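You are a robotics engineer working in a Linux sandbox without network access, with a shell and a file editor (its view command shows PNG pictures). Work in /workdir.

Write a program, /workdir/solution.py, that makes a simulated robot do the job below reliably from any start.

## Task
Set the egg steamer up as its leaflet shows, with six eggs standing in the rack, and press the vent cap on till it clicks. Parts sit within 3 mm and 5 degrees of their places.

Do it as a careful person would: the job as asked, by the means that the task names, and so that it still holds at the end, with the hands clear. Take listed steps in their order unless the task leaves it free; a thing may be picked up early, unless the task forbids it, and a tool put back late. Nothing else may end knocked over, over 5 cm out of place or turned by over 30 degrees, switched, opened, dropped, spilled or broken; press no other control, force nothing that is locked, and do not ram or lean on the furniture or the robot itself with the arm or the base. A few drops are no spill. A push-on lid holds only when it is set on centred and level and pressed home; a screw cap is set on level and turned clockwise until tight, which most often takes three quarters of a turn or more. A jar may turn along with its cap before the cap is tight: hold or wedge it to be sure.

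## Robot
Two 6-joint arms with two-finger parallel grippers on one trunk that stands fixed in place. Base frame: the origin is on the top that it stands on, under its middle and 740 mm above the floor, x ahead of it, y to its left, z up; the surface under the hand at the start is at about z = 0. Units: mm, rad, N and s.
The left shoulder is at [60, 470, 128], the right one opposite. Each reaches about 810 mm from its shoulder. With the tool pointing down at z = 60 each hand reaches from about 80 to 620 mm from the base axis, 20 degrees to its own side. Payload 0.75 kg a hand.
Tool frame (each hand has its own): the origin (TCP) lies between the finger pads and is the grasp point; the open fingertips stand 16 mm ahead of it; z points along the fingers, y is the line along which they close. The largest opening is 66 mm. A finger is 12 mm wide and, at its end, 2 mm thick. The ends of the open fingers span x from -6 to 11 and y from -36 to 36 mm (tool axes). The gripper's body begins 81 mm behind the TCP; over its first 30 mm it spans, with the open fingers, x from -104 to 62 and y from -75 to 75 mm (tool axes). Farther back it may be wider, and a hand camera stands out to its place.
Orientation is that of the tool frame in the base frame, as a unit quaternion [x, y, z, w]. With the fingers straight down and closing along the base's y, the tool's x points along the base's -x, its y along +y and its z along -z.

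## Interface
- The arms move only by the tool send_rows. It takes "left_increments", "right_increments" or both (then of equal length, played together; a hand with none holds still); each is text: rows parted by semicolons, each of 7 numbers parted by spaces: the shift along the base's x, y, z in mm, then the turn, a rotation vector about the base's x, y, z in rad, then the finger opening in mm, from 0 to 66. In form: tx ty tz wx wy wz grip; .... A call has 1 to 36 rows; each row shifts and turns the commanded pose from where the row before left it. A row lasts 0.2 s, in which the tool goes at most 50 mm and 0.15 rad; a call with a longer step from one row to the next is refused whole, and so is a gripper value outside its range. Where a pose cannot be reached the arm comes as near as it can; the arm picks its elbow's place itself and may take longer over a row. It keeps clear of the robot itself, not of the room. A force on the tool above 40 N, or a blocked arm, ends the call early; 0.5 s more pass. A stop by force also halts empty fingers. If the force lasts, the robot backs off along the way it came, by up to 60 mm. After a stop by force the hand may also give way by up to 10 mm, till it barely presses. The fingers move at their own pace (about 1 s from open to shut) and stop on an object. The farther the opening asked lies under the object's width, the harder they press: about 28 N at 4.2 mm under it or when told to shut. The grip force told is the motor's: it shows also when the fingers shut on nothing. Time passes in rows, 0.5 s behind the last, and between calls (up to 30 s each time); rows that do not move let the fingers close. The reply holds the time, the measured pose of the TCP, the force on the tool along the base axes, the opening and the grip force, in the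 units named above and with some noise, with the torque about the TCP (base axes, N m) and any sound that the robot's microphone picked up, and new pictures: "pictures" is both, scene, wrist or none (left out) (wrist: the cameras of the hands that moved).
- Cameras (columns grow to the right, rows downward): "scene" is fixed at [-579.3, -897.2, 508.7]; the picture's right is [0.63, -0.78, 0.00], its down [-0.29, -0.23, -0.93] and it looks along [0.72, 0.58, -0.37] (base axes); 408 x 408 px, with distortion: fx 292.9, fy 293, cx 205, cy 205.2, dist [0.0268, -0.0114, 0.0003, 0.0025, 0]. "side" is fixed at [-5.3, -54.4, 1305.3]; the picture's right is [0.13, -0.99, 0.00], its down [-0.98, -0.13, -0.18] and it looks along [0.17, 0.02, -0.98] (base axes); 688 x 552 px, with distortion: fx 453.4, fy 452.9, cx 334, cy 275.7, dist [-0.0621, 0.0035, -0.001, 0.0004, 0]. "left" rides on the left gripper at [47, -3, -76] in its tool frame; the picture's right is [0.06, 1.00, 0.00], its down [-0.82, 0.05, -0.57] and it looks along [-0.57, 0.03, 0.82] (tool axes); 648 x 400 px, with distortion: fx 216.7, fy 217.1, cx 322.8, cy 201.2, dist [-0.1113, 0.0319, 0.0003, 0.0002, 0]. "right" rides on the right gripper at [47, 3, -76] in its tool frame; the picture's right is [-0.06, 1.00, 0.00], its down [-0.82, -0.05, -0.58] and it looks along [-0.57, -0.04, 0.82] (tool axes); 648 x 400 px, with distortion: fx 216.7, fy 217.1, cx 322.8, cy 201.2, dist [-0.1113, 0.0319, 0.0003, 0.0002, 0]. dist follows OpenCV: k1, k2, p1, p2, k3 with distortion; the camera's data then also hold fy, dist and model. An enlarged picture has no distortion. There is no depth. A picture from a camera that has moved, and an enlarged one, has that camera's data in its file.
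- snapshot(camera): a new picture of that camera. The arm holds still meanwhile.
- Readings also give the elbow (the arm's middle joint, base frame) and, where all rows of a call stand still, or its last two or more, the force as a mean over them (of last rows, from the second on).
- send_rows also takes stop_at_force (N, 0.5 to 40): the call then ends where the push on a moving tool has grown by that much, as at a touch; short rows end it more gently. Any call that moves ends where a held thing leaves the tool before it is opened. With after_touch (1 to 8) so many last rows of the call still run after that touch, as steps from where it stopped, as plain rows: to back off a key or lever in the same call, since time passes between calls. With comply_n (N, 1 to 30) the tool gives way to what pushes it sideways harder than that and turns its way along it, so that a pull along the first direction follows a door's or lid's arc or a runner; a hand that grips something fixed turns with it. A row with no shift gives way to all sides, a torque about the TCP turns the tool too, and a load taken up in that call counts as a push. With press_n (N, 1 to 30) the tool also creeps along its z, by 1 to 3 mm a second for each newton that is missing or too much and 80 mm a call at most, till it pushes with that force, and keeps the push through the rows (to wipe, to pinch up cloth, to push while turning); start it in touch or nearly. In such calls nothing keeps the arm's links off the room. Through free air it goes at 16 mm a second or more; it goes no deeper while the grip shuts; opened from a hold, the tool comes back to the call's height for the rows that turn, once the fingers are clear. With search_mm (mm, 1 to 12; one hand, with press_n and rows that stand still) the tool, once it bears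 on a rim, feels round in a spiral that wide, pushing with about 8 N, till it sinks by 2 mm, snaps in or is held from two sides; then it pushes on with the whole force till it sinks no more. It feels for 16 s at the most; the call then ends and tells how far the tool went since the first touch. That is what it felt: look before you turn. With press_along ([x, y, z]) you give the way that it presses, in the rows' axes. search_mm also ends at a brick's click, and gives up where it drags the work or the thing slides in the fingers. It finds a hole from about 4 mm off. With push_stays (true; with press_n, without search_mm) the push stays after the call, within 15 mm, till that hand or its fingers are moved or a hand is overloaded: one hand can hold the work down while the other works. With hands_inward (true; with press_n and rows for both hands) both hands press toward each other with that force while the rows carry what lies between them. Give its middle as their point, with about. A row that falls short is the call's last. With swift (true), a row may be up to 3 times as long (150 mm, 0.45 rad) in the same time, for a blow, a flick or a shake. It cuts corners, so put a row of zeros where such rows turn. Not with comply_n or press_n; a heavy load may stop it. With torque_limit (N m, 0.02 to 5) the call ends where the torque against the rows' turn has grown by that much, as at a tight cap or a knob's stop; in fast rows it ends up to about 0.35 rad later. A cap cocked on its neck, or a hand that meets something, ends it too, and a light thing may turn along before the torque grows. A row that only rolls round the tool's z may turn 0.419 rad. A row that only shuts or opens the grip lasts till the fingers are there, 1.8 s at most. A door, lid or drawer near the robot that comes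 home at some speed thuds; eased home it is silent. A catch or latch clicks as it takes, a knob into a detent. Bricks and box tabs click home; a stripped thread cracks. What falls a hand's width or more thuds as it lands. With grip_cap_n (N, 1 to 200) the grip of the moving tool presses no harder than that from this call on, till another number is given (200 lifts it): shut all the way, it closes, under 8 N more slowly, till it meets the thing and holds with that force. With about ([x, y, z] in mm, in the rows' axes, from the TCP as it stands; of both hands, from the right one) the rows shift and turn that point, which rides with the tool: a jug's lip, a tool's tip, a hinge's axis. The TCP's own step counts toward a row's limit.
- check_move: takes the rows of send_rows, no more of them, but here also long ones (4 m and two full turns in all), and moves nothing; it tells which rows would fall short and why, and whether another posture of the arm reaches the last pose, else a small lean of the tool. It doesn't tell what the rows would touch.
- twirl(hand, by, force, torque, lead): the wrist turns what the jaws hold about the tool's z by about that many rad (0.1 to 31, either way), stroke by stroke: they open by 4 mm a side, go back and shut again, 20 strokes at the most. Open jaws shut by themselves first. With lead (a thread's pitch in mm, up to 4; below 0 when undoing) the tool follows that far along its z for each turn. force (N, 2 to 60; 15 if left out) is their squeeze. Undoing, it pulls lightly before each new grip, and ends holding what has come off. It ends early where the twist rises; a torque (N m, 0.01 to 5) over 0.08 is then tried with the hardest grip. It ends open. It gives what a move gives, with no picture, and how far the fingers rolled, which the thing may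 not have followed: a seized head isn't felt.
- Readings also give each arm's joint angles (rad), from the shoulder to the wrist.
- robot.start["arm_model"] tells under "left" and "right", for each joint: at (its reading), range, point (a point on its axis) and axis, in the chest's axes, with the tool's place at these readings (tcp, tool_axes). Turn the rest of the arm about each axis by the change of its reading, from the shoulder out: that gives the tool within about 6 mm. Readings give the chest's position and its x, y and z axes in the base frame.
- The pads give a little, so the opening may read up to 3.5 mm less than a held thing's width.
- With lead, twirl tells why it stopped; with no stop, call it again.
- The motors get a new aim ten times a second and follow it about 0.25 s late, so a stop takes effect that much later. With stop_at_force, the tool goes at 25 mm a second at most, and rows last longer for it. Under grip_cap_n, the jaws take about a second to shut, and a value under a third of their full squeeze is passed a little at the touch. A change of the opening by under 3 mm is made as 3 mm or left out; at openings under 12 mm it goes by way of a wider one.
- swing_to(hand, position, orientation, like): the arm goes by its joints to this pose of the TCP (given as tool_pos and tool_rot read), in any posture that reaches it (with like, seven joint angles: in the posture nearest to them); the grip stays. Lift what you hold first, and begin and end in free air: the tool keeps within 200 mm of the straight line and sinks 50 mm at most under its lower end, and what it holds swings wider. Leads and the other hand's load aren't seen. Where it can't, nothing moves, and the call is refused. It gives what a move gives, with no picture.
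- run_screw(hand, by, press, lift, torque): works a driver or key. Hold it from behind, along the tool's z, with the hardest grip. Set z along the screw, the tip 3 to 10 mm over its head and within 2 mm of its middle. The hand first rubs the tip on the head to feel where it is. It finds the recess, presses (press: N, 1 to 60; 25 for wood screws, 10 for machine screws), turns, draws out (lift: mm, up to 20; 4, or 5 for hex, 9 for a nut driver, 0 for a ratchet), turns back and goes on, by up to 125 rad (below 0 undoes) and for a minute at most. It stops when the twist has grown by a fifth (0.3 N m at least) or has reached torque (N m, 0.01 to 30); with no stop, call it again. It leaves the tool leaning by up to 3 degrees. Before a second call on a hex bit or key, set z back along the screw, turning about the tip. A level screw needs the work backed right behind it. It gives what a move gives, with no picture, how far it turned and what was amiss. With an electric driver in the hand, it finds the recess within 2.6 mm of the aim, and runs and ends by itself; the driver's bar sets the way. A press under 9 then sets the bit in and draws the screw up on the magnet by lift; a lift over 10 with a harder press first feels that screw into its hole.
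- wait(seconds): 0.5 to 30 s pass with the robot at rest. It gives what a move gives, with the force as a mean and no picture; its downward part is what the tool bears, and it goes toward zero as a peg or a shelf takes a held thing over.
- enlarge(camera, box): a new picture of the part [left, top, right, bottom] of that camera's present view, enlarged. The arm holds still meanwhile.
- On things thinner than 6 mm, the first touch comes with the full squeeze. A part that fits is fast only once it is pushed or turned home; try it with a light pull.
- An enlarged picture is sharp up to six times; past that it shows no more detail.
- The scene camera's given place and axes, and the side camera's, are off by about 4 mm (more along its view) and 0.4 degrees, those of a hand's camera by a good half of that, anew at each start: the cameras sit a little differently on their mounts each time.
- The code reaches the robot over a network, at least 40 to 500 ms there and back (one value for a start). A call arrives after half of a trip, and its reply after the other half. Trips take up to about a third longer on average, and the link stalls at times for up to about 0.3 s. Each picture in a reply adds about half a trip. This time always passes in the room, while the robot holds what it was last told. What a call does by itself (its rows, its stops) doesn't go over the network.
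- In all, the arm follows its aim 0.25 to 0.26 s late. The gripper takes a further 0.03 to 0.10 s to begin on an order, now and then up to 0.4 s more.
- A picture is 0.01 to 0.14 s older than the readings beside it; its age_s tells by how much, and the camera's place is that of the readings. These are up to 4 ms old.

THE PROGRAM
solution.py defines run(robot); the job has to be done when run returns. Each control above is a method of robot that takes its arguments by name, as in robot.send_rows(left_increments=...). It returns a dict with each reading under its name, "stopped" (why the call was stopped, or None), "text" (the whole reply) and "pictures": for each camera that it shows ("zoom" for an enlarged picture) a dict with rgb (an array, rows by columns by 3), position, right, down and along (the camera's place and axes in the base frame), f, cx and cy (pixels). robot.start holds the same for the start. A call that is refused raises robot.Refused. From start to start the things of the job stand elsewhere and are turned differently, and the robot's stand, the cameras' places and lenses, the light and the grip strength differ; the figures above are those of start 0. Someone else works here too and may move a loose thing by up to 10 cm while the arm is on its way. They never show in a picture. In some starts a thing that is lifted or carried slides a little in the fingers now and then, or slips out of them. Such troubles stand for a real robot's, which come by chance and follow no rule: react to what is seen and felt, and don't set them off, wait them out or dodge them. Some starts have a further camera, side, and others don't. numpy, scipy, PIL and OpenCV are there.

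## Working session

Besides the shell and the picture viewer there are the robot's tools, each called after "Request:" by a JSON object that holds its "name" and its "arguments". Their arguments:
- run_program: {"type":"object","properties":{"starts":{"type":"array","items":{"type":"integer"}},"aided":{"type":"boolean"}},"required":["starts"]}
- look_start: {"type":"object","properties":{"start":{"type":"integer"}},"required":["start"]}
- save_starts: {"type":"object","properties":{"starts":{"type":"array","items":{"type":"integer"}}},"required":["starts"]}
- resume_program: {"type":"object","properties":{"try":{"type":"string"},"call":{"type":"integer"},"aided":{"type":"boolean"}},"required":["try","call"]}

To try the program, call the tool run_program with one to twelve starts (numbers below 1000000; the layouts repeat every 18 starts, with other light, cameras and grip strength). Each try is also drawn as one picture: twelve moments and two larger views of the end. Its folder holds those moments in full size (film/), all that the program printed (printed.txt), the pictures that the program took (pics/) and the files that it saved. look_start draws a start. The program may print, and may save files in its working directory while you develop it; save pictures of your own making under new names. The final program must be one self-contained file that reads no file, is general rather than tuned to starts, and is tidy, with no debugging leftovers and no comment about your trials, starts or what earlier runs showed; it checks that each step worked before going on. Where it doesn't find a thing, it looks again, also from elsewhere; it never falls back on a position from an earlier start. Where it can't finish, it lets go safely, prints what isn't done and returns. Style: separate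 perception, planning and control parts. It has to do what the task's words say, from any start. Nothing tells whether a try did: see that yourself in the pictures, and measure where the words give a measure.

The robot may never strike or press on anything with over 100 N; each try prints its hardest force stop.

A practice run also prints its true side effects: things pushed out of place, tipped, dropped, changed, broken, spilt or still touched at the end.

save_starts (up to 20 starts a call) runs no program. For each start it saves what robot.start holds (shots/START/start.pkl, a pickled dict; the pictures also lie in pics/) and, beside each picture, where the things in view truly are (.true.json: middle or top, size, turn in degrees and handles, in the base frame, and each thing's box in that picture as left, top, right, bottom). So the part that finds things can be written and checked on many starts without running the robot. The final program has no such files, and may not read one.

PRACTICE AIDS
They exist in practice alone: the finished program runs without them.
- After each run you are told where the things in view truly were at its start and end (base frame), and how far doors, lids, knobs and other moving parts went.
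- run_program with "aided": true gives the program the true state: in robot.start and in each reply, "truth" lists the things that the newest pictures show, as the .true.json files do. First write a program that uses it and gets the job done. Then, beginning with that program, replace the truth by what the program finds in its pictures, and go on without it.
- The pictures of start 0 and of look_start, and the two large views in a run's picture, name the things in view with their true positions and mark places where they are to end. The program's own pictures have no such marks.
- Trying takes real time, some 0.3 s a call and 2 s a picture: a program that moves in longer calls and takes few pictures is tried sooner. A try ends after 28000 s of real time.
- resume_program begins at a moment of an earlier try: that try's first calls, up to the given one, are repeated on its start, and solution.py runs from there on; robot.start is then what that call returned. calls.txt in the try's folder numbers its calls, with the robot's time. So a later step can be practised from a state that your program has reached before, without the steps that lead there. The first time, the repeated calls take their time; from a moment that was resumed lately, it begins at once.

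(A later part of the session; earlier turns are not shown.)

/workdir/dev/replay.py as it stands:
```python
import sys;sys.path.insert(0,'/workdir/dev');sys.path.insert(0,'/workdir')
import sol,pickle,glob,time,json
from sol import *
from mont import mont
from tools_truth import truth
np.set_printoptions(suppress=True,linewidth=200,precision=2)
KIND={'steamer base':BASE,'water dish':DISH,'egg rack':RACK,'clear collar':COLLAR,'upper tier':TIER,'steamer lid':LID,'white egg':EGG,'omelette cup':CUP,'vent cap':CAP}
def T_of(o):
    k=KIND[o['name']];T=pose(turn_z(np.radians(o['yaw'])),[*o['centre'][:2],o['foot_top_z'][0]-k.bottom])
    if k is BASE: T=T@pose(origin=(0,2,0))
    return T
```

```bash
cd /workdir && cat src/25_world.py src/30_eyes.py
```

```text
# =============================================================================
# Perception: the estimate of the world
# =============================================================================

class Thing:
    """One part. `local` is its pose in the tool frame of its `holder` (an arm), in the
    frame of the `support` (a thing) on which it is seated, or else in the base frame."""

    def __init__(self, kind, slot):
        self.kind, self.slot = kind, slot
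        self.local = self.holder = self.support = None

    def parent_pose(self):
        if self.holder:
            return self.holder.tool()
        return self.support.pose() if self.support else pose()

    def pose(self):
        return self.parent_pose() @ self.local

    def points(self):
        return apply(self.pose(), self.kind.skin)


class ArmEstimate:
    """Where one arm's tool and camera truly are, given its joint readings.

    The errors are slices of the filter's state: offsets of the joints, their sag
    under gravity, the seat of the arm and of its camera, and a residue that is
    forgotten as the arm travels.
    """

    JOINTS, SAG, MOUNT, CAMERA, RESIDUE = (slice(0, 6), slice(6, 9), slice(9, 15),
                                           slice(15, 21), slice(21, 27))
    RESIDUE_SIGMA = np.array([0.5, 0.5, 0.5, 0.003, 0.003, 0.002])
    SIGMA = np.r_[[0.025] * 6, [0.012] * 3, [1.5] * 3, [0.004] * 3, [2.5] * 3, [0.004] * 3,
                  RESIDUE_SIGMA]

    def __init__(self, start, hand, errors, slot):
        self.linkage = Linkage(start, hand)
        self.errors, self.slot = errors, slot
        given = Picture(hand, start["pictures"][hand]).given
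        self.camera_seat = inverse(self.linkage.start_tool) @ given
        self.q = self.linkage.solve(self.linkage.start_tool)
        self.opening = start[hand + "_width"]

    @staticmethod
    def _loads(q):
        """Rough gravity torque on the three pitch joints, as a 6 x 3 matrix."""
        upper, fore = np.sin(q[1]), np.sin(q[1] + q[2])
        hand = fore * np.cos(q[4]) + np.cos(q[1] + q[2]) * np.sin(q[4]) * np.cos(q[3])
        loads = np.zeros((6, 3))
        loads[1, 0], loads[2, 1], loads[4, 2] = upper + 0.7 * fore, fore + 0.3 * hand, hand
        return loads

    def _true_joints(self, q):
        return q + self.errors[self.JOINTS] + self._loads(q) @ self.errors[self.SAG]

    def _mount(self):
        shoulder = pose(origin=self.linkage.shoulder)
        return nudged(shoulder, self.errors[self.MOUNT]) @ inverse(shoulder)

    def tool(self, q=None):
        joints = self._true_joints(self.q if q is None else q)
        return nudged(self._mount() @ self.linkage.tool(joints), self.errors[self.RESIDUE])

    def camera(self, q=None):
        return self.tool(q) @ nudged(self.camera_seat, self.errors[self.CAMERA])

    def solve(self, tool):
        """The joint readings at which the tool truly has this pose."""
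        joints = self.linkage.solve(inverse(self._mount()) @ nudged(tool, -self.errors[self.RESIDUE]))
        q = joints
        for _ in range(2):
            q = q + joints - self._true_joints(q)
        return q

    def tool_slopes(self, point):
        """Twist of the tool, about a point, for a unit change of each error."""
        origin = self.tool()[:3, 3]
        joints = lever(origin, point) @ self.linkage.jacobian(self._true_joints(self.q))
        return np.c_[joints, joints @ self._loads(self.q), lever(self.linkage.shoulder, point),
                     np.zeros((6, 6)), lever(origin, point)]

    def camera_slopes(self, point):
        slopes = self.tool_slopes(point)
        slopes[:, self.CAMERA] = lever(self.camera()[:3, 3], point) @ in_parent_axes(self.tool())
        return slopes


class World:
    """Kalman filter over the errors of arms and fixed cameras and the poses of things."""

    MOST_THINGS = 24
    FIXED_CAMERA_SIGMA = np.array([5, 5, 8, 0.007, 0.007, 0.007])

    def __init__(self, start):
        arm_size = len(ArmEstimate.SIGMA)
        sigmas = np.r_[ArmEstimate.SIGMA, ArmEstimate.SIGMA, self.FIXED_CAMERA_SIGMA,
                       self.FIXED_CAMERA_SIGMA, np.ones(6 * self.MOST_THINGS)]
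        self.errors, self.covariance = np.zeros(len(sigmas)), np.diag(sigmas ** 2)
        self.arms = {}
        for number, hand in enumerate(("left", "right")):
            slot = slice(number * arm_size, (number + 1) * arm_size)
            self.arms[hand] = ArmEstimate(start, hand, self.errors[slot], slot)
        slots = [slice(i, i + 6) for i in range(2 * arm_size, len(sigmas), 6)]
        self.fixed_cameras = {"side": slots[0], "scene": slots[1]}
        self.free_slots = slots[2:]
        self.things = []

    # ---- bookkeeping

    def add(self, kind, frame, doubt):
        thing = Thing(kind, self.free_slots.pop())
        self.things.append(thing)
        self.restart(thing, frame, doubt)
        return thing

    def forget(self, thing):
        self.things.remove(thing)
        self.free_slots.append(thing.slot)

    def restart(self, thing, local, doubt, holder=None, support=None):
        """Give a thing a new pose that owes nothing to earlier pictures."""
        thing.local, thing.holder, thing.support = local, holder, support
        self.covariance[thing.slot], self.covariance[:, thing.slot] = 0, 0
        self.covariance[thing.slot, thing.slot] = doubt

    def loosen(self, thing, doubt):
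        self.covariance[thing.slot, thing.slot] += doubt

    def all_of(self, kind):
        return [thing for thing in self.things if thing.kind is kind]

    def loose(self, kind):
        return [thing for thing in self.all_of(kind) if not thing.support]

    def seated(self, kind):
        return [thing for thing in self.all_of(kind) if thing.support]

    def held(self):
        return next((thing for thing in self.things if thing.holder), None)

    def arm_moved(self, hand, q):
        """Take a new joint reading; the arm's residue fades with the way it has gone."""
        arm = self.arms[hand]
        way = twist_between(arm.linkage.tool(arm.q), arm.linkage.tool(q))
        kept = np.exp(-(np.linalg.norm(way[:3]) + 200 * np.linalg.norm(way[3:])) / 200)
        part = slice(arm.slot.start + arm.RESIDUE.start, arm.slot.stop)
        self.errors[part] *= kept
        self.covariance[part] *= kept
        self.covariance[:, part] *= kept
        self.covariance[part, part] += (1 - kept ** 2) * np.diag(arm.RESIDUE_SIGMA ** 2)
        arm.q = q

    # ---- what a camera sees

    def camera_pose(self, picture):
        if picture.camera in self.arms:
            return self.arms[picture.camera].camera()
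        return nudged(picture.given, self.errors[self.fixed_cameras[picture.camera]])

    def behind_fingers(self, hand, points):
        """Which points the fingers hide from the hand's own camera."""
        arm = self.arms[hand]
        to_camera = inverse(arm.camera())
        seen = apply(to_camera, points)
        flat = seen[:, :2] / np.maximum(seen[:, 2:], 1)
        hidden = np.zeros(len(points), bool)
        for corners in finger_hulls(arm.opening):
            corners = apply(to_camera @ arm.tool(), corners)
            hull = cv2.convexHull(np.float32(corners[:, :2] / np.maximum(corners[:, 2:], 3)))[:, 0]
            sides = unit(np.roll(hull, -1, 0) - hull)
            outside = (flat[:, None] - hull) * np.c_[sides[:, 1], -sides[:, 0]]
            hidden |= outside.sum(2).max(1) < 0.025
        return hidden

    def in_view(self, picture, points, bodies):
        """Which points show in a picture; `bodies` are (kind, pose) pairs that may hide them."""
        camera = self.camera_pose(picture)
        shown = picture.shows(apply(inverse(camera), points))
        if picture.camera in self.arms:
            shown &= ~self.behind_fingers(picture.camera, points)
        steps = np.r_[np.arange(1.5, 30, 1.5), np.arange(30, 150, 2.5)]
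        for kind, frame in bodies:
            starts = apply(inverse(frame), points[shown])
            toward = apply(inverse(frame), camera[:3, 3]) - starts
            rays = starts[:, None] + steps[:, None] * unit(toward)[:, None]
            near = ((np.hypot(rays[..., 0], rays[..., 1]) < kind.radius)
                    & (rays[..., 2] > kind.bottom) & (rays[..., 2] < kind.top)
                    & (steps < np.linalg.norm(toward, axis=1)[:, None]))
            near[near] = kind.clearance(rays[near], opaque_only=True) < -0.6
            shown[shown] = ~near.any(1)
        return shown

    def bodies_near(self, frame, reach, but=None):
        poses = [(thing.kind, thing.pose()) for thing in self.things if thing is not but]
        return [(kind, other) for kind, other in poses
                if distance(other, frame) < reach + kind.radius]

    def visible_outline(self, picture, kind, frame, bodies):
        """The visible edges of a part, and their share of those that face the camera."""
        eye = apply(inverse(frame), self.camera_pose(picture)[:3, 3])
        edges = kind.outline(eye)
        shown = self.in_view(picture, apply(frame, edges[:, :3]), [(kind, frame)] + bodies)
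        return edges[shown], shown.mean()

    # ---- measuring

    def _slopes(self, picture, point, thing=None):
        """Twist about `point` of a thing against the camera, for each entry of the state."""
        slopes = np.zeros((6, len(self.errors)))
        if picture.camera in self.arms:
            arm = self.arms[picture.camera]
            slopes[:, arm.slot] = -arm.camera_slopes(point)
        else:
            slopes[:, self.fixed_cameras[picture.camera]] = -lever(picture.given[:3, 3], point)
        while thing:
            slopes[:, thing.slot] = (lever(thing.pose()[:3, 3], point)
                                     @ in_parent_axes(thing.parent_pose()))
            if thing.holder:
                slopes[:, thing.holder.slot] += thing.holder.tool_slopes(point)
            thing = thing.support
        return slopes

    def _update(self, slopes, weight, pull):
        cross = self.covariance @ slopes.T
        gain = cross @ np.linalg.inv(np.eye(6) + weight @ slopes @ cross)
        self.errors += gain @ pull
        self.covariance -= gain @ weight @ cross.T
        self.covariance = (self.covariance + self.covariance.T) / 2
        for thing in self.things:
            thing.local = nudged(thing.local, self.errors[thing.slot])
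            self.errors[thing.slot] = 0

    def _fit(self, picture, outline_at, frame, slopes, doubt=0):
        prior = slopes @ self.covariance @ slopes.T + doubt + EdgeFitter.FLOOR
        return EdgeFitter(picture, self.camera_pose(picture)).fit(outline_at, frame, prior)

    def try_out(self, picture, kind, frame, doubt, thing=None):
        """Fit a part that is guessed to be at a pose, without taking the result in."""
        bodies = self.bodies_near(frame, kind.radius + 70, thing)
        return self._fit(picture, lambda at: self.visible_outline(picture, kind, at, bodies),
                         frame, self._slopes(picture, frame[:3, 3], thing), doubt)

    def measure(self, picture, thing, doubt=np.zeros((6, 6))):
        """Fit a known thing, allowing for a further doubt about its local pose."""
        axes = in_parent_axes(thing.parent_pose())
        return self.try_out(picture, thing.kind, thing.pose(), axes @ doubt @ axes.T, thing)

    def accept(self, picture, thing, fit):
        self._update(self._slopes(picture, thing.pose()[:3, 3], thing), fit.weight, fit.pull)

    def sight_landmarks(self, picture, things):
        """Learn where a camera is from several things at once, taken as one rigid outline."""
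        edges = [np.zeros((0, 6))]
        for thing in things:
            frame = thing.pose()
            local, _ = self.visible_outline(picture, thing.kind, frame, [])
            edges.append(np.c_[apply(frame, local[:, :3]), local[:, 3:] @ frame[:3, :3].T])
        edges = np.vstack(edges)
        if len(edges) < 100:
            return
        middle = pose(origin=edges[:, :3].mean(0))
        edges[:, :3] -= middle[:3, 3]
        nearest = min(things, key=lambda thing: distance(thing.pose(), middle))
        slopes = self._slopes(picture, middle[:3, 3], nearest)
        fit = self._fit(picture, lambda at: (edges, 1.0), middle, slopes)
        if fit.score > 0.4:
            damping = np.linalg.inv(np.eye(6) + fit.weight @ spread(1.5, 1.5, 0.006, 0.006))
            self._update(slopes, damping @ fit.weight, damping @ fit.pull)

    def sight_fingers(self, picture):
        """Learn how a hand camera sits from where its own fingertips show."""
        arm = self.arms[picture.camera]
        tool, edges = arm.tool(), finger_edges(arm.opening)
        slopes = self._slopes(picture, tool[:3, 3])
        slopes[:, arm.slot] += arm.tool_slopes(tool[:3, 3])
        fit = self._fit(picture, lambda at: (edges, 1.0), tool, slopes)
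        if fit.score > 0.55:
            self._update(slopes, fit.weight, fit.pull)


# =============================================================================
# Perception: looking for parts and at them
# =============================================================================

class Eyes:
    """Takes pictures and keeps the estimate of the world up to date with them."""

    GOOD_SCORE = 0.45
    STANDING = spread(3, 0.5, 0.002, 0.04)      # doubt about a part that has just been found
    STANDING_EGG = spread(3, 4, 0.01, 0.01)     # an egg may stand in a holder
    LYING_EGG = spread(3, 1.5, 0.2, 0.2)

    def __init__(self, robot, world):
        self.robot, self.world = robot, world
        self.clutter = Clutter()
        self.lenses = {name: Picture(name, data) for name, data in robot.start["pictures"].items()}

    # ---- taking pictures

    def snapshot(self, camera):
        return Picture(camera, self.robot.snapshot(camera=camera)["pictures"][camera])

    def shoot(self, camera, points):
        """A picture of that part of a camera's view which holds the points."""
        lens = self.lenses[camera]
        local = apply(inverse(self.world.camera_pose(lens)), points)
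        pixels = lens.project(local[local[:, 2] > 20])
        if len(pixels):
            low, high = np.clip([pixels.min(0) - 25, pixels.max(0) + 25], 0, lens.size)
            if (high - low).min() > 30 and ((high - low) / lens.size).max() < 0.8:
                reply = self.robot.enlarge(camera=camera, box=[int(v) for v in (*low, *high)])
                return Picture(camera, reply["pictures"]["zoom"])
        return self.snapshot(camera)

    def overview(self):
        """Overlapping enlargements that cover the table, if there is a camera over it."""
        if "side" not in self.lenses:
            return []
        return [self.shoot("side", np.array([(x, y + dy, 0) for x in (30, 620) for dy in (-240, 240)]))
                for y in (-520, -170, 170, 520)]

    # ---- following known parts

    def update(self, picture, thing, doubt=None):
        """Measure a thing; it is let move by `doubt` if that fits clearly better.

        Returns the fit, or None if the thing does not show where it should.
        """
        fit = self.world.measure(picture, thing)
        if doubt is not None and fit and fit.score < 0.88:
            wider = self.world.measure(picture, thing, doubt)
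            if wider and wider.score > max(self.GOOD_SCORE, fit.score + 0.05):
                self.world.loosen(thing, doubt)
                fit = wider
        if not fit or fit.score < self.GOOD_SCORE:
            return None
        self.world.accept(picture, thing, fit)
        return fit

    def look(self, hand, things):
        """A picture of things from a hand's camera."""
        return self.shoot(hand, np.vstack([thing.points() for thing in things]))

    def share_in_view(self, picture, thing):
        frame = thing.pose()
        bodies = self.world.bodies_near(frame, thing.kind.radius + 70, thing)
        return self.world.visible_outline(picture, thing.kind, frame, bodies)[1]

    def take_bearings(self, picture):
        """Place a hand's camera, however wrongly it is read, by the large parts."""
        large = [thing for thing in self.world.things if not thing.kind.round and not thing.holder]
        self.world.sight_fingers(picture)
        self.world.sight_landmarks(picture, large)
        for thing in large:
            if self.share_in_view(picture, thing) > 0.5:
                self.update(picture, thing)

    # ---- finding parts

    def discover(self, pictures, least_score, heights=(0.0,)):
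        """Add the missing parts that show in the pictures, standing at one of the heights."""
        for kind in (TIER, BASE, RACK, LID, COLLAR, DISH, CUP, EGG, CAP):
            missing = kind.count - len(self.world.all_of(kind))
            if not missing:
                continue
            bar = least_score + 0.1 * kind.round
            found = self.sightings(pictures, kind, heights, missing + 3)
            for score, picture, frame, doubt in found:
                if score > bar and missing and self._is_free(kind, frame):
                    thing = self.world.add(kind, frame, doubt)
                    self.update(picture, thing)
                    missing -= 1
        for picture in pictures:
            self.clutter.add(Finder(picture, self.world.camera_pose(picture)), self.world.things)

    def sightings(self, pictures, kind, heights, most, free_only=True):
        """(score, picture, pose, doubt) for the likeliest places of a kind, best first."""
        places = []
        for picture, height in itertools.product(pictures, heights):
            finder = Finder(picture, self.world.camera_pose(picture))
            if finder.eye[2] > height + 120:
                places += [(match, picture, frame) for match, frame
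                           in finder.places(kind, height - kind.bottom, most + kind.count)]
        found, tried = [], []
        for _, picture, frame in sorted(places, key=lambda place: -place[0]):
            if len(tried) == most or (free_only and not self._is_free(kind, frame)):
                continue
            if all(distance(frame, other) > 15 for other in tried):
                tried.append(frame)
                found += self._best_stance(picture, kind, frame)
        return sorted(found, key=lambda sighting: -sighting[0])

    def _best_stance(self, picture, kind, frame):
        """A list of the one sighting that fits best at a place, or an empty one."""
        stances = [(frame, self.STANDING_EGG if kind is EGG else self.STANDING, 0)]
        if kind is EGG:
            stances += [(pose(turn_z(yaw) @ turn_y(1.4), frame[:3, 3] - 4 * UP), self.LYING_EGG, 0.04)
                        for yaw in np.arange(6) * np.pi / 3]
        found = []
        for start, doubt, handicap in stances:
            fit = self.world.try_out(picture, kind, start, doubt)
            if fit and fit.seen > 0.45:
                strain = fit.twist @ np.linalg.solve(doubt + spread(12, 6, 0.03, 0.05), fit.twist)
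                score = (fit.score + fit.weakest) / 2 - handicap - 0.01 * strain
                level = np.r_[fit.twist[:2], 0, fit.twist[3:] * (handicap > 0, handicap > 0, 1)]
                found.append((score, picture, nudged(start, level), doubt))
                if score > 0.8 and not handicap:
                    break
        return sorted(found, key=lambda sighting: -sighting[0])[:1]

    def _is_free(self, kind, frame):
        """Whether a part could stand at a pose without being where another one is."""
        for other in self.world.things:
            middle = apply(inverse(other.pose()), frame[:3, 3])
            on_top = frame[2, 3] + kind.bottom > 20 and not other.kind.round
            outside = np.linalg.norm(np.maximum(np.abs(middle[:2]) - other.kind.half_size, 0))
            if outside < 0.3 * kind.half_size[1] and not on_top and not other.holder:
                return False
        return True
```

```bash
cd /workdir && cat src/40_planning.py src/50_control.py
```

```text
# =============================================================================
# Planning
# =============================================================================

DOWN = turn_y(np.pi)
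EIGHTHS = tuple(np.arange(24) * np.pi / 12)
HALVES = (0.0, np.pi)
QUARTERS = (np.pi / 2, -np.pi / 2)


@dataclass
class Grip:
    """How one kind of part is held."""
    holds: list         # (frame between the pads, which close along its y; cost of that hold)
    depth: float        # how far the fingertips reach past that frame
    width: float        # of the part there
    approach: float     # opening on the way down to the part
    release: float      # opening when letting go
    force: float
    pitches: tuple = (0, 0.15, 0.3, 0.45, 0.6)
    drop: float = 0.0   # let go this far above a seat that has no room for the fingers


def wall_holds(offset, z, slant):
    """Holds on the walls, best in the middle of a long one."""
    holds = []
    for quarter, (along, cost) in itertools.product(range(4), ((0, 0), (-12, 6), (12, 6))):
        short = quarter % 2
        wall_frame = pose(turn_z(quarter * np.pi / 2)) @ pose(
            turn((-slant, 0, 0)), (along, STACK_CORE[1 - short] + offset, z))
        holds += [(wall_frame @ pose(turn_z(yaw)), cost + 8 * short) for yaw in HALVES]
    return holds


def centre_holds(z, yaws):
    return [(pose(turn_z(yaw), z * UP), 0) for yaw in yaws]


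GRIPS = {
    DISH: Grip(wall_holds(18.5, 15, 0.24), 4, 2.5, 14, 13, 200, drop=16.5),
    RACK: Grip(centre_holds(22, HALVES), 8, 5, 36, 24, 200),
    EGG: Grip(centre_holds(0, EIGHTHS), 8, 43, 60, 51, 12, (0, 0.2, 0.4, 0.6, 0.8)),
    COLLAR: Grip(wall_holds(31.5, 45, 0.0), 8, 4, 28, 16, 200),
    TIER: Grip(centre_holds(24, QUARTERS), 8, 5, 36, 24, 200),
    CUP: Grip(centre_holds(20, EIGHTHS), 6, 56, 66, 64, 12),
    LID: Grip(centre_holds(46, EIGHTHS), 5, 32, 54, 48, 200),
    CAP: Grip(centre_holds(9, EIGHTHS), 5, 30, 52, 44, 200),
}


def grasps(kind):
    """Every tool pose, in the part's frame, from which the part can be held, with its cost."""
    grip = GRIPS[kind]
    tool = pose(origin=grip.depth * UP - FINGERTIP)
    pitches = sorted({sign * pitch for pitch in grip.pitches for sign in (-1, 1)})
    for (hold, cost), pitch in itertools.product(grip.holds, pitches):
        yield hold @ pose(turn_y(pitch) @ DOWN) @ tool, cost


@dataclass
class Seat:
    """A place for a part: `local` on the thing `support`, or on the table without one."""
    support: Thing
    local: np.ndarray

    def turned(self, yaw):
        return Seat(self.support, self.local @ pose(turn_z(yaw)))

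    def pose(self):
        return self.support.local @ self.local if self.support else self.local


@dataclass
class Plan:
    hand: str
    grasp: np.ndarray       # the tool's pose in the part's frame
    seat: Seat
    cost: float


class Planner:
    """Chooses grasps and paths from the present estimate of the world."""

    CRUISE = 115.0          # loose things on the table are lower than this
    PICK_RISE, PLACE_RISE = 40.0, 70.0      # straight way needed above a grasp and a seat
    MAST = Kind("mast", [Solid([(-9, 0), (52, 0), (52, 45), (32, 60), (32, 400), (-9, 400)])])
    ARM_FOOT = Kind("arm foot", [Solid([(-9, 0), (112, 0), (112, 14), (72, 14), (72, 170),
                                        (-9, 170)])])
    LEAFLET_FOOT, LEAFLET_SLOPE = 535.0, 0.6    # leaflets lean at the back of the table

    def __init__(self, world, clutter):
        self.world, self.clutter = world, clutter
        self.fixtures = [(self.MAST, pose())] + [
            (self.ARM_FOOT, pose(origin=arm.linkage.shoulder * (1, 1, 0)))
            for arm in world.arms.values()]

    def bodies(self, but=None):
        return self.fixtures + [(thing.kind, thing.local) for thing in self.world.things
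                                if thing is not but and not thing.holder]

    @staticmethod
    def clearance(points, bodies):
        """Least distance of points from the bodies, up to 20 mm."""
        least = 20.0
        for kind, frame in bodies:
            local = apply(inverse(frame), points)
            near = ((np.hypot(local[:, 0], local[:, 1]) < kind.radius + least)
                    & (local[:, 2] < kind.top + least))
            if near.any():
                least = min(least, kind.clearance(local[near]).min())
        return least

    def posture_cost(self, hand, tool, rise):
        """Cost of working at a tool pose; infinite if it or the way above is out of reach."""
        arm = self.world.arms[hand]
        tilt = np.pi - lean(tool)
        if tilt > 0.9:
            return np.inf
        q = arm.solve(tool)
        if arm.linkage.margin(q) < 0.06:
            return np.inf
        if arm.linkage.margin(arm.solve(shifted(tool, rise * UP))) < 0.03:
            return np.inf
        return (8 * tilt + 10 * tilt ** 2 + 0.05 * q[5] ** 2 + 0.5 * q[3] ** 2
                + 6 * max(0, 0.6 - arm.linkage.margin(q)) ** 2)

    def crowding_cost(self, tool, opening, bodies):
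        """Cost of what lies round the hand at a pose; infinite if it would touch."""
        points = apply(tool, hand_skin(opening))
        gap = self.clearance(np.vstack([points, points + 12 * UP, points + 30 * UP]), bodies)
        if gap < 0.5 or points[:, 2].min() < 1:
            return np.inf
        leaflet = (points[:, 0] - self.LEAFLET_FOOT - self.LEAFLET_SLOPE * points[:, 2]).max()
        return (20 / (gap + 2) + 0.05 * max(0, leaflet + 15)
                + 4 * self.clutter.around(points[points[:, 2] < 60]).max(initial=0))

    def transfer(self, thing, seats, hands):
        """The cheapest way to put a thing on one of the seats, or None."""
        kind, grip = thing.kind, GRIPS[thing.kind]
        bodies = self.bodies(thing)
        picks = []
        for hand, (grasp, cost) in itertools.product(hands, grasps(kind)):
            tool = thing.local @ grasp
            if abs(tool[2, 1]) < 0.3:
                picks.append((cost + self.posture_cost(hand, tool, self.PICK_RISE), hand, grasp))
        best, places = None, {}
        for cost, hand, grasp in sorted(picks, key=lambda pick: pick[0]):
            if not cost < (best.cost if best else np.inf):
                break
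            cost += self.crowding_cost(thing.local @ grasp, grip.approach, bodies)
            if not np.isfinite(cost):
                continue
            plan = self.placing(kind, hand, grasp, seats, bodies, places)
            if plan and (best is None or cost + plan.cost < best.cost):
                best = Plan(hand, grasp, plan.seat, cost + plan.cost)
        return best

    def placing(self, kind, hand, grasp, seats, bodies, known):
        """The cheapest seat for a part held with this grasp; `known` keeps costs found before."""
        best = None
        for seat, yaw in itertools.product(seats, EIGHTHS if kind.round else HALVES):
            seat = seat.turned(yaw)
            tool = shifted(seat.pose() @ grasp, GRIPS[kind].drop * UP)
            key = (hand, *np.round(tool[:3].ravel(), 2))
            if key not in known:
                known[key] = self.posture_cost(hand, tool, self.PLACE_RISE)
                if np.isfinite(known[key]):
                    known[key] += self.crowding_cost(tool, GRIPS[kind].release, bodies)
            if known[key] < (best.cost if best else np.inf):
                best = Plan(hand, grasp, seat, known[key])
        return best

    def raised(self, hand, tool, rise):
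        """The pose above a tool pose, drawn in toward the shoulder if it is out of reach."""
        arm = self.world.arms[hand]
        inward = unit((arm.linkage.shoulder - tool[:3, 3]) * (1, 1, 0))
        for drawn in range(0, 250, 5):
            above = shifted(tool, rise * UP + drawn * inward)
            if arm.solve(above)[2] > 0.25:
                break
        return above

    def route(self, hand, goal, held=None):
        """Tool poses that lead to a goal over everything in the way."""
        arm = self.world.arms[hand]
        skin = hand_skin(66)
        if held:
            skin = np.vstack([skin, apply(held.local, held.kind.skin)])
        start, bodies = arm.tool(), self.bodies()[len(self.fixtures):]
        ends_low = [apply(end, skin)[:, 2].min() for end in (start, goal)]
        way = twist_between(start, goal)
        short = np.hypot(*way[:2]) + 120 * np.linalg.norm(way[3:]) < 45
        for height in np.arange(min(ends_low) if short else self.CRUISE, 260, 15):
            ends = [self.raised(hand, end, height - low) if height > low + 1 else end
                    for end, low in zip((start, goal), ends_low)]
            between = np.linspace(arm.solve(ends[0]), arm.solve(ends[1]), 3 if short else 20)
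            swept = np.vstack([apply(arm.tool(q), skin) for q in between])
            if self.clearance(swept, bodies) > (4 if short else 19):
                break
        rise = min(ends[0][2, 3] - start[2, 3], self.PICK_RISE)
        drop = min(ends[1][2, 3] - goal[2, 3], self.PICK_RISE)
        return [self.raised(hand, start, rise), ends[0], ends[1], self.raised(hand, goal, drop),
                goal]

    def viewpoint(self, hand, point, height, yaw=0.0, tilt=0.0):
        """A tool pose from which the hand's camera has a point in clear view."""
        shoulder = self.world.arms[hand].linkage.shoulder
        x, y = point[:2] - shoulder[:2]
        rotation = turn_z(np.arctan2(y, x) + yaw) @ turn_y(-tilt) @ DOWN
        sight = rotation @ (-0.15, 0, 1)
        eye = point - sight * (height - point[2]) / -sight[2]
        return self.raised(hand, pose(rotation, eye - rotation @ (47, 0, -76)), 0)

    def parking(self, hand):
        """A pose out to the side, from which the arm hides little of the table."""
        shoulder = self.world.arms[hand].linkage.shoulder
        out = turn_z(np.sign(shoulder[1]) * 1.6)
        return pose(out @ DOWN, shoulder * (1, 1, 0) + out @ (320, 0, 230))


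# =============================================================================
# Control
# =============================================================================

class Mishap(Exception):
    """A step went wrong in a way that another try may mend."""


class Hand:
    """Moves one arm by joint angles, making up for the friction in its joints.

    A joint stays put until its command has crossed a dead band, so each aim lies
    half that band beyond the goal; `bias` is what else parts command and reading.
    """

    def __init__(self, robot, world, name):
        self.robot, self.world, self.name = robot, world, name
        self.arm = world.arms[name]
        self.linkage = self.arm.linkage
        self.command, self.bias = self.arm.q.copy(), np.zeros(6)
        self.opening, self.reply = 66.0, robot.start

    def read(self, reply):
        self.reply = reply
        reading = pose(Rotation.from_quat(reply[self.name + "_tool_rot"]).as_matrix(),
                       reply[self.name + "_tool_pos"])
        self.world.arm_moved(self.name, self.linkage.solve(reading))
        self.arm.opening = reply[self.name + "_width"]

    @staticmethod
    def dead_band(q):
        """Half the dead band of each joint; the shoulder's grows with its load."""
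        load = abs(np.sin(q[1]) + 0.7 * np.sin(q[1] + q[2]))
        return 1e-3 * np.array([2.0, 6.0 + 6.0 * load, 6.0, 3.0, 3.0, 2.5])

    def send(self, commands, **options):
        """Play one row for each joint command. Returns why it was stopped, or None."""
        poses = [self.linkage.tool(q) for q in [self.command] + list(commands)]
        rows = [" ".join("%.5f" % value for value in (*twist_between(a, b), self.opening))
                for a, b in zip(poses, poses[1:])]
        for first in range(0, len(rows), 36):
            rows_text = {self.name + "_increments": ";".join(rows[first:first + 36])}
            self.read(self.robot.send_rows(**rows_text, **options))
            if self.reply["stopped"]:
                self.command, self.bias = self.arm.q.copy(), np.zeros(6)
                return self.reply["stopped"]
        self.command = np.array(commands[-1])
        return None

    def _paced(self, commands, pace):
        """Rows along a path of joint commands, easing in and out; pace in mm a row."""
        corners = [self.command] + list(commands)
        path = np.vstack([np.linspace(a, b, 12, endpoint=False)
                          for a, b in zip(corners, corners[1:])] + corners[-1:])
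        poses = [self.linkage.tool(q) for q in path]
        steps = np.array([twist_between(a, b) for a, b in zip(poses, poses[1:])])
        sizes = np.maximum(np.linalg.norm(steps[:, :3], axis=1) / pace,
                           np.linalg.norm(steps[:, 3:], axis=1) / min(0.13, pace / 200))
        along = np.r_[0, np.cumsum(sizes + 1e-9)]
        if along[-1] < 0.4:
            return path[-1:]
        speeds = np.r_[0.4, np.ones(int(np.ceil(max(0, along[-1] - 1.1)))), 0.55, 0.15]
        marks = np.cumsum(speeds) / speeds.sum() * along[-1]
        return np.transpose([np.interp(marks, along, joint) for joint in path.T])

    def follow(self, tools, pace=40.0, **options):
        """Go through true tool poses. Returns why the move was stopped, or None."""
        last, aims, sense = self.arm.q, [], np.zeros(6)
        for tool in tools:
            q = self.arm.solve(tool)
            moving = np.abs(q - last) > 0.0008
            sense = np.where(moving, np.sign(q - last), sense)
            aims.append(np.where(sense != 0, q + self.bias + sense * self.dead_band(q),
                                 self.command))
            last = np.where(moving, q, last)
        stopped = self.send(self._paced(aims, pace), **options)
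        if not stopped:
            slack = self.command - self.arm.q - sense * self.dead_band(self.arm.q)
            self.bias = np.where(sense != 0, slack, self.bias)
        return stopped

    def straight(self, goal, pace=15.0, **options):
        """Go to a true tool pose along a straight line."""
        start = self.arm.tool()
        way = twist_between(start, goal)
        shares = np.linspace(0, 1, 2 + int(np.linalg.norm(way[:3]) / 20))[1:]
        return self.follow([nudged(start, share * way) for share in shares], pace, **options)

    def settle(self, goal, across, up, tries=3, **options):
        """Go to a pose and correct until within `across` and `up`. Returns the error left."""
        for _ in range(tries):
            if self.straight(goal, **options):
                raise Mishap("the %s hand was stopped: %s" % (self.name, self.reply["stopped"]))
            error = twist_between(goal, self.arm.tool())
            if (np.hypot(*error[:2]) < across and abs(error[2]) < up
                    and np.linalg.norm(error[3:]) < across / 80):
                break
        return error

    def set_fingers(self, opening, force=200):
        self.opening = opening
        return self.send([self.command], grip_cap_n=force)
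```

```bash
cd /workdir && cat src/60_job.py dev/hook.py dev/aided.py dev/show.py
```

```text
# =============================================================================
# The job
# =============================================================================

class GiveUp(Exception):
    """The job cannot be finished."""


SEAT_HEIGHTS = {DISH: 20.3, RACK: 43.5, EGG: 15.6, COLLAR: 43.5, TIER: 55.0, CUP: 2.0,
                LID: 8.0, CAP: 54.0}


class Job:
    def __init__(self, robot):
        self.robot = robot
        self.world = World(robot.start)
        self.hands = {name: Hand(robot, self.world, name) for name in self.world.arms}
        self.eyes = Eyes(robot, self.world, self.hands)
        self.planner = Planner(self.world, self.eyes.clutter)
        self.working, self.calibrated = None, set()

    # ---- moving about

    def travel(self, hand, goal, held=None):
        stopped = hand.follow(self.planner.route(hand.name, goal, held), 30 if held else 44)
        if stopped:
            raise Mishap("the %s hand was stopped: %s" % (hand.name, stopped))

    def park(self, hand):
        hand.opening = 66.0
        self.travel(hand, self.planner.parking(hand.name))

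    def take_turn(self, name):
        """Only one hand is over the table at a time."""
        if self.working and self.working.name != name:
            self.park(self.working)
        self.working = self.hands[name]
        if name not in self.calibrated:
            self.calibrate(self.working)
            self.calibrated.add(name)
        return self.working

    def calibrate(self, hand):
        """Learn an arm's errors by looking at the large parts from several postures."""
        side = np.sign(hand.linkage.shoulder[1])
        large = [thing for thing in self.world.things if thing.kind.radius > 60]
        middle = np.mean([thing.local[:3, 3] for thing in large], 0) + (0, 130 * side, 0)
        for height, yaw, tilt in ((340, 0.0, 0.35), (300, 1.1 * side, 0.1), (290, -0.9 * side, 0.2)):
            self.travel(hand, self.planner.viewpoint(hand.name, middle, height, yaw, tilt))
            self.eyes.take_bearings(hand, large)

    # ---- picking and placing

    def pick(self, thing, plan):
        hand, grip = self.take_turn(plan.hand), GRIPS[thing.kind]
        hand.opening = 66.0
        self.travel(hand, self.planner.raised(hand.name, thing.local @ plan.grasp, 70))
        self.world.loosen(thing, spread(1, 0.1, 0.001, 0.01))
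        if not self.eyes.look(hand, [thing])[0]:
            raise Mishap("lost sight of the " + thing.kind.name)
        hand.set_fingers(grip.approach)
        hand.settle(shifted(thing.local @ plan.grasp, 26 * UP), 2.5, 5, tries=2)
        self.eyes.look(hand, [thing])
        hand.settle(thing.local @ plan.grasp, 1.2, 1.2)
        hand.set_fingers(0, grip.force)
        tool = hand.arm.tool()
        local = inverse(tool) @ thing.local
        pivot = lever(FINGERTIP - grip.depth * UP, local[:3, 3])
        doubt = np.diag(np.square([1.5, 2, 1.5, 0.06, 0.03, 0.03]))
        self.world.restart(thing, local, pivot @ doubt @ pivot.T, hand.name)
        hand.straight(shifted(tool, 35 * UP), 10)
        self.eyes.look(hand, [thing])
        return hand

    def place(self, hand, thing, seat):
        kind, grip = thing.kind, GRIPS[thing.kind]

        def goal(height):
            return shifted(seat.pose() @ inverse(thing.local), height * UP)

        drop = grip.drop
        self.travel(hand, goal(68), thing)
        for height in (68, drop + 14):
            if height < 68:
                hand.settle(goal(height), 2, 3, tries=2)
            pivot = lever(FINGERTIP - grip.depth * UP, thing.local[:3, 3])
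            self.world.loosen(thing, pivot @ spread(0.5, 0.5, 0.01, 0.005) @ pivot.T)
            self.eyes.look(hand, [thing] + ([seat.support] if seat.support else []))
        hand.settle(goal(drop + 6), 0.7, 2.5, tries=4)
        error = hand.settle(goal(drop), 1.0, 1.0, tries=3, pace=6)
        print("   placed", kind.name, error[:3].round(1), hand.reply[hand.name + "_contact_force"])
        hand.set_fingers(grip.release)
        self.world.restart(thing, seat.pose(), spread(2, 2, 0.03, 0.02))
        tool = hand.arm.tool()
        hand.straight(shifted(tool, 25 * UP), 10)
        hand.opening = 66.0
        hand.straight(self.planner.raised(hand.name, tool, 70), 25)
        self.eyes.look(hand, [thing] + ([seat.support] if seat.support else []))
        error = twist_between(seat.pose(), thing.local)
        print("   seated", kind.name, error[:3].round(1), np.degrees(error[3:]).round(1))
        thing.seated = True

    def install(self, kind, support, spots=((0, 0),)):
        for spot in spots:
            seat = Seat(support, pose(origin=(*spot, SEAT_HEIGHTS[kind])))
            loose = [thing for thing in self.world.all_of(kind) if not thing.seated]
            thing = min(loose, key=lambda thing: distance(thing.local, seat.pose()))
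            plan = self.planner.transfer(thing, [seat], list(self.hands))
            print(kind.name, plan.hand, round(plan.cost, 1), round(self.robot_time()))
            hand = self.pick(thing, plan)
            self.place(hand, thing, plan.seat)
        return thing

    def robot_time(self):
        return max(hand.reply["t"] for hand in self.hands.values())

    def work(self):
        for hand in self.hands.values():
            self.world.sight_fingers(Picture(hand.name, self.robot.start["pictures"][hand.name]))
            self.park(hand)
        self.eyes.survey()
        base = self.world.all_of(BASE)[0]
        self.install(DISH, base)
        rack = self.install(RACK, base)
        self.install(EGG, rack, RACK_HOLES)
        collar = self.install(COLLAR, base)
        tier = self.install(TIER, collar)
        self.install(CUP, tier, TIER_HOLES)
        lid = self.install(LID, tier)
        self.install(CAP, lid)
        self.park(self.working)


def run(robot):
    Job(robot).work()


# ---------------- DEV HOOK (not part of the final program) ----------------
import pickle, time, sys, traceback
np.set_printoptions(suppress=True, linewidth=200, precision=1)
_KIND={'steamer base':BASE,'water dish':DISH,'egg rack':RACK,'clear collar':COLLAR,'upper tier':TIER,'steamer lid':LID,'white egg':EGG,'omelette cup':CUP,'vent cap':CAP}
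import builtins
_DEV=open('dev.txt','w')
def print(*a,**k):
    builtins.print(*a,file=_DEV,flush=True)
    if not str(a[0]).startswith('  '): builtins.print(*a)
_LOG=[];_MOV=[];_VERB=True
def _T_of(o):
    k=_KIND[o['name']];T=pose(turn_z(np.radians(o['yaw'])),[*o['centre'][:2],o['foot_top_z'][0]-k.bottom])
    return T@pose(origin=(0,2,0)) if k is BASE else T
_upd=Eyes.update;_meas=World.measure
def _measure(W,p,t):
    S=W.doubt_in(p,t);T0=W.pose_of(t);f=_meas(W,p,t)
    if not hasattr(p,'n'): p.n=len({id(l['pic']) for l in _LOG});p.data=dict(rgb=cv2.imencode('.png',p.rgb)[1],f=p.focal[0],fy=p.focal[1],cx=p.centre[0],cy=p.centre[1],dist=p.lens,right=p.given[:3,0],down=p.given[:3,1],along=p.given[:3,2],position=p.given[:3,3])
    a=W.arms.get(p.camera)
    _LOG.append(dict(n=p.n,pic=p.data,cam=p.camera,camT=W.camera_pose(p),tool=a and a.tool(),q=a and a.q,opening=a and a.opening,kind=t.kind.name,T0=T0,S=S,held=t.holder,seated=t.seated,
        T=nudged(T0,f.twist) if f else None,score=f and f.score,seen=f and f.seen,bodies=[(k.name,T) for k,T in W.bodies_near(T0,t.kind.radius+70,t)]))
    if _VERB: print('      #%d %s %s%s'%(p.n,p.camera,t.kind.name,' held' if t.holder else ''),'none' if f is None else 'sc %.2f seen %.2f %s %s'%(f.score,f.seen,f.twist[:3],np.degrees(f.twist[3:])))
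    return f
World.measure=_measure
_follow=Hand.follow
def _fol(h,tools,*a,**k):
    q0,c0=h.arm.q.copy(),h.command.copy();r=_follow(h,tools,*a,**k)
    _MOV.append(dict(h=h.name,q0=q0,c0=c0,goal=h.arm.solve(tools[-1]),q=h.arm.q.copy(),c=h.command.copy(),err=twist_between(tools[-1],h.arm.tool()),way=twist_between(h.arm.tool(q0),tools[-1]),F=h.reply[h.name+'_contact_force'],t=h.reply['t'],stop=r))
    if r: print('   STOP',r,h.reply['text'][:400])
    return r
Hand.follow=_fol
_sf=Hand.set_fingers
def _setf(h,*a,**k):
    r=_sf(h,*a,**k)
    if _VERB: print('      fingers',a,h.arm.opening,h.reply[h.name+'_grasp_force'],r,h.reply.get('sound',''))
    return r
Hand.set_fingers=_setf
_run=run
def run(robot):
    t0=time.process_time()
    try: _run(robot)
    except Exception: print(traceback.format_exc()[-700:])
    pickle.dump(_LOG,open('fits.pkl','wb'));pickle.dump(_MOV,open('moves.pkl','wb'));print('cpu %.0f'%(time.process_time()-t0))
def _survey(E):
    r=E.robot.snapshot(camera='side')
    for o in r['truth']:
        if o['name'] in _KIND:
            k=_KIND[o['name']];E.world.add(k,_T_of(o),spread(4,.5,.002,.02))
    for y in(-450,-50,330):
        p=E.shoot('side',np.array([(x,y+d,0) for x in(50,600) for d in(-270,270)]))
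        for t in E.world.things:
            if abs(t.local[1,3]-y)<200: E.update(p,t)
Eyes.survey=_survey
"""show.py run n1 n2 ... : overlays of logged fits (red = fitted, blue = prior if -p)"""
import sys;sys.path.insert(0,'/workdir/dev')
from replay import *
KN={k.name:k for k in KIND.values()}
class Fake(World):
    def __init__(s,l):
        s.l=l;s.things=[]
        class A:
            opening=l['opening']
            def camera(a): return l['camT']
            def tool(a): return l['tool']
        s.arms={l['cam']:A()} if l['tool'] is not None else {}
    def camera_pose(s,p): return s.l['camT']
def pic(l):
    d=dict(l['pic']);d['rgb']=cv2.imdecode(d['rgb'],1);return Picture(l['cam'],d)
def edges(l,p,T):
    return Fake(l).visible_outline(p,KN[l['kind']],T,[(KN[k],B) for k,B in l['bodies']])
def refit(l,p=None):
    p=p or pic(l);return EdgeFitter(p,l['camT']).fit(lambda at:edges(l,p,at),l['T0'],l['S']+EdgeFitter.FLOOR)
def draw(im,l,p,T,col,k=2):
    e,_=edges(l,p,T)
    for u in p.project(apply(inverse(l['camT'])@T,e[:,:3])): cv2.circle(im,tuple(int(v) for v in np.round(((u+.5)*k-.5)*16)),20,col,-1,cv2.LINE_AA,4)
def load(run):
    d=sorted(glob.glob(f'/workdir/runs/{run}*'))[0];return pickle.load(open(d+'/fits.pkl','rb'))
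if __name__=='__main__':
    L=load(sys.argv[1]);ims=[];lab=[]
    for n in [int(a) for a in sys.argv[2:] if a[0]!='-']:
        ls=[l for l in L if l['n']==n];p=pic(ls[0]);im=cv2.resize((255*(p.rgb/255)**.85).astype(np.uint8),None,fx=2,fy=2,interpolation=cv2.INTER_CUBIC);t='#%d '%n
        for l,c in zip(ls,[(255,0,0),(0,200,0),(255,0,255),(0,200,200)]*9):
            if '-p' in sys.argv: draw(im,l,p,l['T0'],(0,0,255))
            if '-r' in sys.argv:
                f=refit(l,p);l['T']=f and nudged(l['T0'],f.twist);l['score']=f and f.score
            if l['T'] is not None:
                if '-n' not in sys.argv: draw(im,l,p,l['T'],c)
                t+='%s %.2f '%(l['kind'],l['score'])
        ims.append(im);lab.append(t)
    c=2 if len(ims)<=6 else 3
    mont(ims,'/workdir/tmp/m0.png',c,1900//c,int(1900//c*.62),labels=lab)
```

```bash
cd /workdir && ls runs runs/012* runs/012*/film start0/pics; cat dev/replay.py dev/surv.py dev/mont.py dev/collect.py; cat tmp/d2.py; cat tools_truth.py
```

```text
runs:
002_start0
004_start1
005_start1
006_start10
006_start2
007_start12
007_start3
008_start3
009_start3
010_start3
011_start3
012_start3
013_start0
013_start1
013_start10
013_start11
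013_start13
013_start2
013_start4
013_start5
013_start6
013_start7
013_start8
013_start9
014_start3
015_start3

runs/012_start3:
calls.txt
dev.txt
film
film.png
fits.pkl
moves.pkl
pics
printed.txt
solution.py

runs/012_start3/film:
00_0s.png
01_31s.png
02_54s.png
03_94s.png
04_117s.png
05_147s.png
06_189s.png
07_236s.png
08_295s.png
09_412s.png
10_513s.png
11_615s.png

start0/pics:
000_left.json
000_left.png
000_right.json
000_right.png
000_scene.json
000_scene.png
000_side.json
000_side.png
import sys;sys.path.insert(0,'/workdir/dev');sys.path.insert(0,'/workdir')
import sol,pickle,glob,time,json
from sol import *
from mont import mont
from tools_truth import truth
np.set_printoptions(suppress=True,linewidth=200,precision=2)
KIND={'steamer base':BASE,'water dish':DISH,'egg rack':RACK,'clear collar':COLLAR,'upper tier':TIER,'steamer lid':LID,'white egg':EGG,'omelette cup':CUP,'vent cap':CAP}
def T_of(o):
    k=KIND[o['name']];T=pose(turn_z(np.radians(o['yaw'])),[*o['centre'][:2],o['foot_top_z'][0]-k.bottom])
    if k is BASE: T=T@pose(origin=(0,2,0))
    return T
import sys;sys.path.insert(0,'/workdir/dev')
from replay import *
def surveys():
    out={}
    for f in sorted(glob.glob('/workdir/runs/*/survey.pkl')):
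        s=int(f.split('start')[1].split('/')[0]);out[s]=f
    return out
def load_survey(s):
    S=pickle.load(open(surveys()[s],'rb'))
    for o in S['pics']: o['pic']['rgb']=cv2.imdecode(o['pic']['rgb'],1)
    return S
if __name__=='__main__':
    ims=[];lab=[]
    for s in sorted(surveys()):
        S=load_survey(s);ims.append(S['pics'][int(sys.argv[1])]['pic']['rgb']);lab.append(s)
    mont(ims,'/workdir/tmp/m0.png',4,500,400,labels=lab)
import cv2,numpy as np
def mont(ims,path,cols=3,w=460,h=400,rgb=True,labels=None):
    out=[]
    for i,im in enumerate(ims):
        s=min(w/im.shape[1],h/im.shape[0]); x=cv2.resize(im,None,fx=s,fy=s,interpolation=cv2.INTER_AREA if s<1 else cv2.INTER_CUBIC)
        if x.ndim==2: x=np.dstack([x]*3)
        c=np.zeros((h,w,3),np.uint8); c[:x.shape[0],:x.shape[1]]=x[:h,:w,::-1] if rgb else x[:h,:w]
        if labels: cv2.putText(c,str(labels[i]),(4,16),0,.55,(0,0,0),3);cv2.putText(c,str(labels[i]),(4,16),0,.55,(0,255,255),1)
        out.append(c)
    while len(out)%cols: out.append(np.zeros((h,w,3),np.uint8))
    cv2.imwrite(path,np.vstack([np.hstack(out[i:i+cols]) for i in range(0,len(out),cols)]))


import pickle
def run(robot):
    J=Job(robot);W=J.world;out=[];truth={}
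    def keep(camera,reply,key):
        d=dict(reply['pictures'][key]);d['rgb']=cv2.imencode('.png',d['rgb'])[1]
        out.append(dict(cam=camera,pic=d,q=W.arms[camera].q.copy() if camera in W.arms else None))
        for o in reply.get('truth',[]): truth[(o['name'],tuple(o['centre']))]=o
    for h in J.hands.values(): J.park(h)
    r=robot.snapshot(camera='side');keep('side',r,'side');print([k for k in r])
    lens=J.eyes.lenses['side']
    for y in(-520,-170,170,520):
        px=lens.project(apply(inverse(lens.given),np.array([(x,y+d,0) for x in(-30,680) for d in(-300,300)])))
        lo,hi=np.maximum(px.min(0),0),np.minimum(px.max(0),lens.size)
        keep('side',robot.enlarge(camera='side',box=[int(v) for v in(*lo,*hi)]),'zoom')
    for h in J.hands.values():
        s=np.sign(h.linkage.shoulder[1])
        for x,y in((300,660),(430,400),(400,100),(160,130)):
            J.travel(h,J.planner.viewpoint(h.name,np.array([x,y*s,0.]),400,0,0.15))
            r=robot.snapshot(camera=h.name);keep(h.name,r,h.name)
        J.park(h)
    start={k:v for k,v in robot.start.items()}
    pickle.dump(dict(start=start,pics=out,truth=list(truth.values())),open('survey.pkl','wb'))
    print([(o['cam'],cv2.imdecode(o['pic']['rgb'],1).shape) for o in out[:3]],h.reply.keys())
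import sys;sys.path.insert(0,'/workdir/dev')
from surv import *
from multiprocessing import Pool
MODE=sys.argv[1]
def one(s):
    S=load_survey(s);W=World(S['start']);t0=time.process_time()
    class R: start=S['start']
    E=Eyes(R,W);log=[];sg=E.sightings
    def sg2(p,k,*a,**kw):
        r=sg(p,k,*a,**kw);log.extend((k,x[0],x[2]) for x in r);return r
    E.sightings=sg2
    tr=[(KIND[o['name']],T_of(o)) for o in S['truth'] if o['name'] in KIND]
    if MODE=='side': E.discover([Picture('side',P['pic']) for P in S['pics'][1:5]],.55)
    else:
        for P in S['pics'][5:]:
            W.arm_moved(P['cam'],P['q']);p=Picture(P['cam'],P['pic']);E.take_bearings(p);E.discover([p],.55)
    t='s%d %.0fs '%(s,time.process_time()-t0);ds=[]
    for th in W.things:
        d,T=min([(distance(T,th.local),T) for k,T in tr if k is th.kind],key=lambda a:a[0]);ds.append(d)
        if d>15: t+='FALSE %s %s; '%(th.kind.name,th.local[:3,3].round())
        elif lean(th.local)>.2: t+='lying %s %s; '%(th.local[:3,3].round(),th.local[:3,2])
    for k,T in tr:
        if not any(distance(T,th.local)<15 for th in W.all_of(k)): t+='miss %s %s %s; '%(k.name,T[:2,3],['%.2f'%sc for kk,sc,F in log if kk is k and distance(F,T)<25])
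    good=[(sc-.1*k.round,k.name) for k,sc,F in log if any(kk is k and distance(F,T)<25 for kk,T in tr)];bad=[(sc-.1*k.round,k.name) for k,sc,F in log if not any(kk is k and distance(F,T)<25 for kk,T in tr)]
    C=E.clutter;im=np.uint8(255*((C.total+.005)/(C.views+.01))).T[::-1,::-1]
    return t+' maxerr %.0f'%max(ds+[0])+' worst true %.2f %s'%min(good)+' best false %.2f %s'%max(bad+[(0,'')]),np.ascontiguousarray(im)
if __name__=='__main__':
    R=Pool(2).map(one,[int(a) for a in sys.argv[2:]] or sorted(surveys()));print('\n'.join(r[0] for r in R));mont([r[1] for r in R],'/workdir/tmp/m0.png',3,600,300)
import json,glob,pickle,numpy as np
def truth(s):
    out=[]
    for f in sorted(glob.glob(f'shots/{s}/pics/*.true.json')):
        d=json.load(open(f))
        for o in (d if isinstance(d,list) else d.get('things',d)):
            key=(o['name'],tuple(o['centre']))
            if key not in [(p['name'],tuple(p['centre'])) for p in out]: out.append(o)
    return out
if __name__=='__main__':
    print(open('shots/0/pics/000_left.true.json').read()[:1000])
    for s in range(18):
        st=pickle.load(open(f'shots/{s}/start.pkl','rb'))
        print('---',s,list(st['pictures']),st['left_tool_pos'],st['right_tool_pos'],st['chest position'])
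        for o in sorted(truth(s),key=lambda o:o['name']):
            print('  ',o['name'],[int(v) for v in o['centre']],[int(v) for v in o['size']],int(o['yaw']),o['tilt'] or '',end=';')
        print()
```

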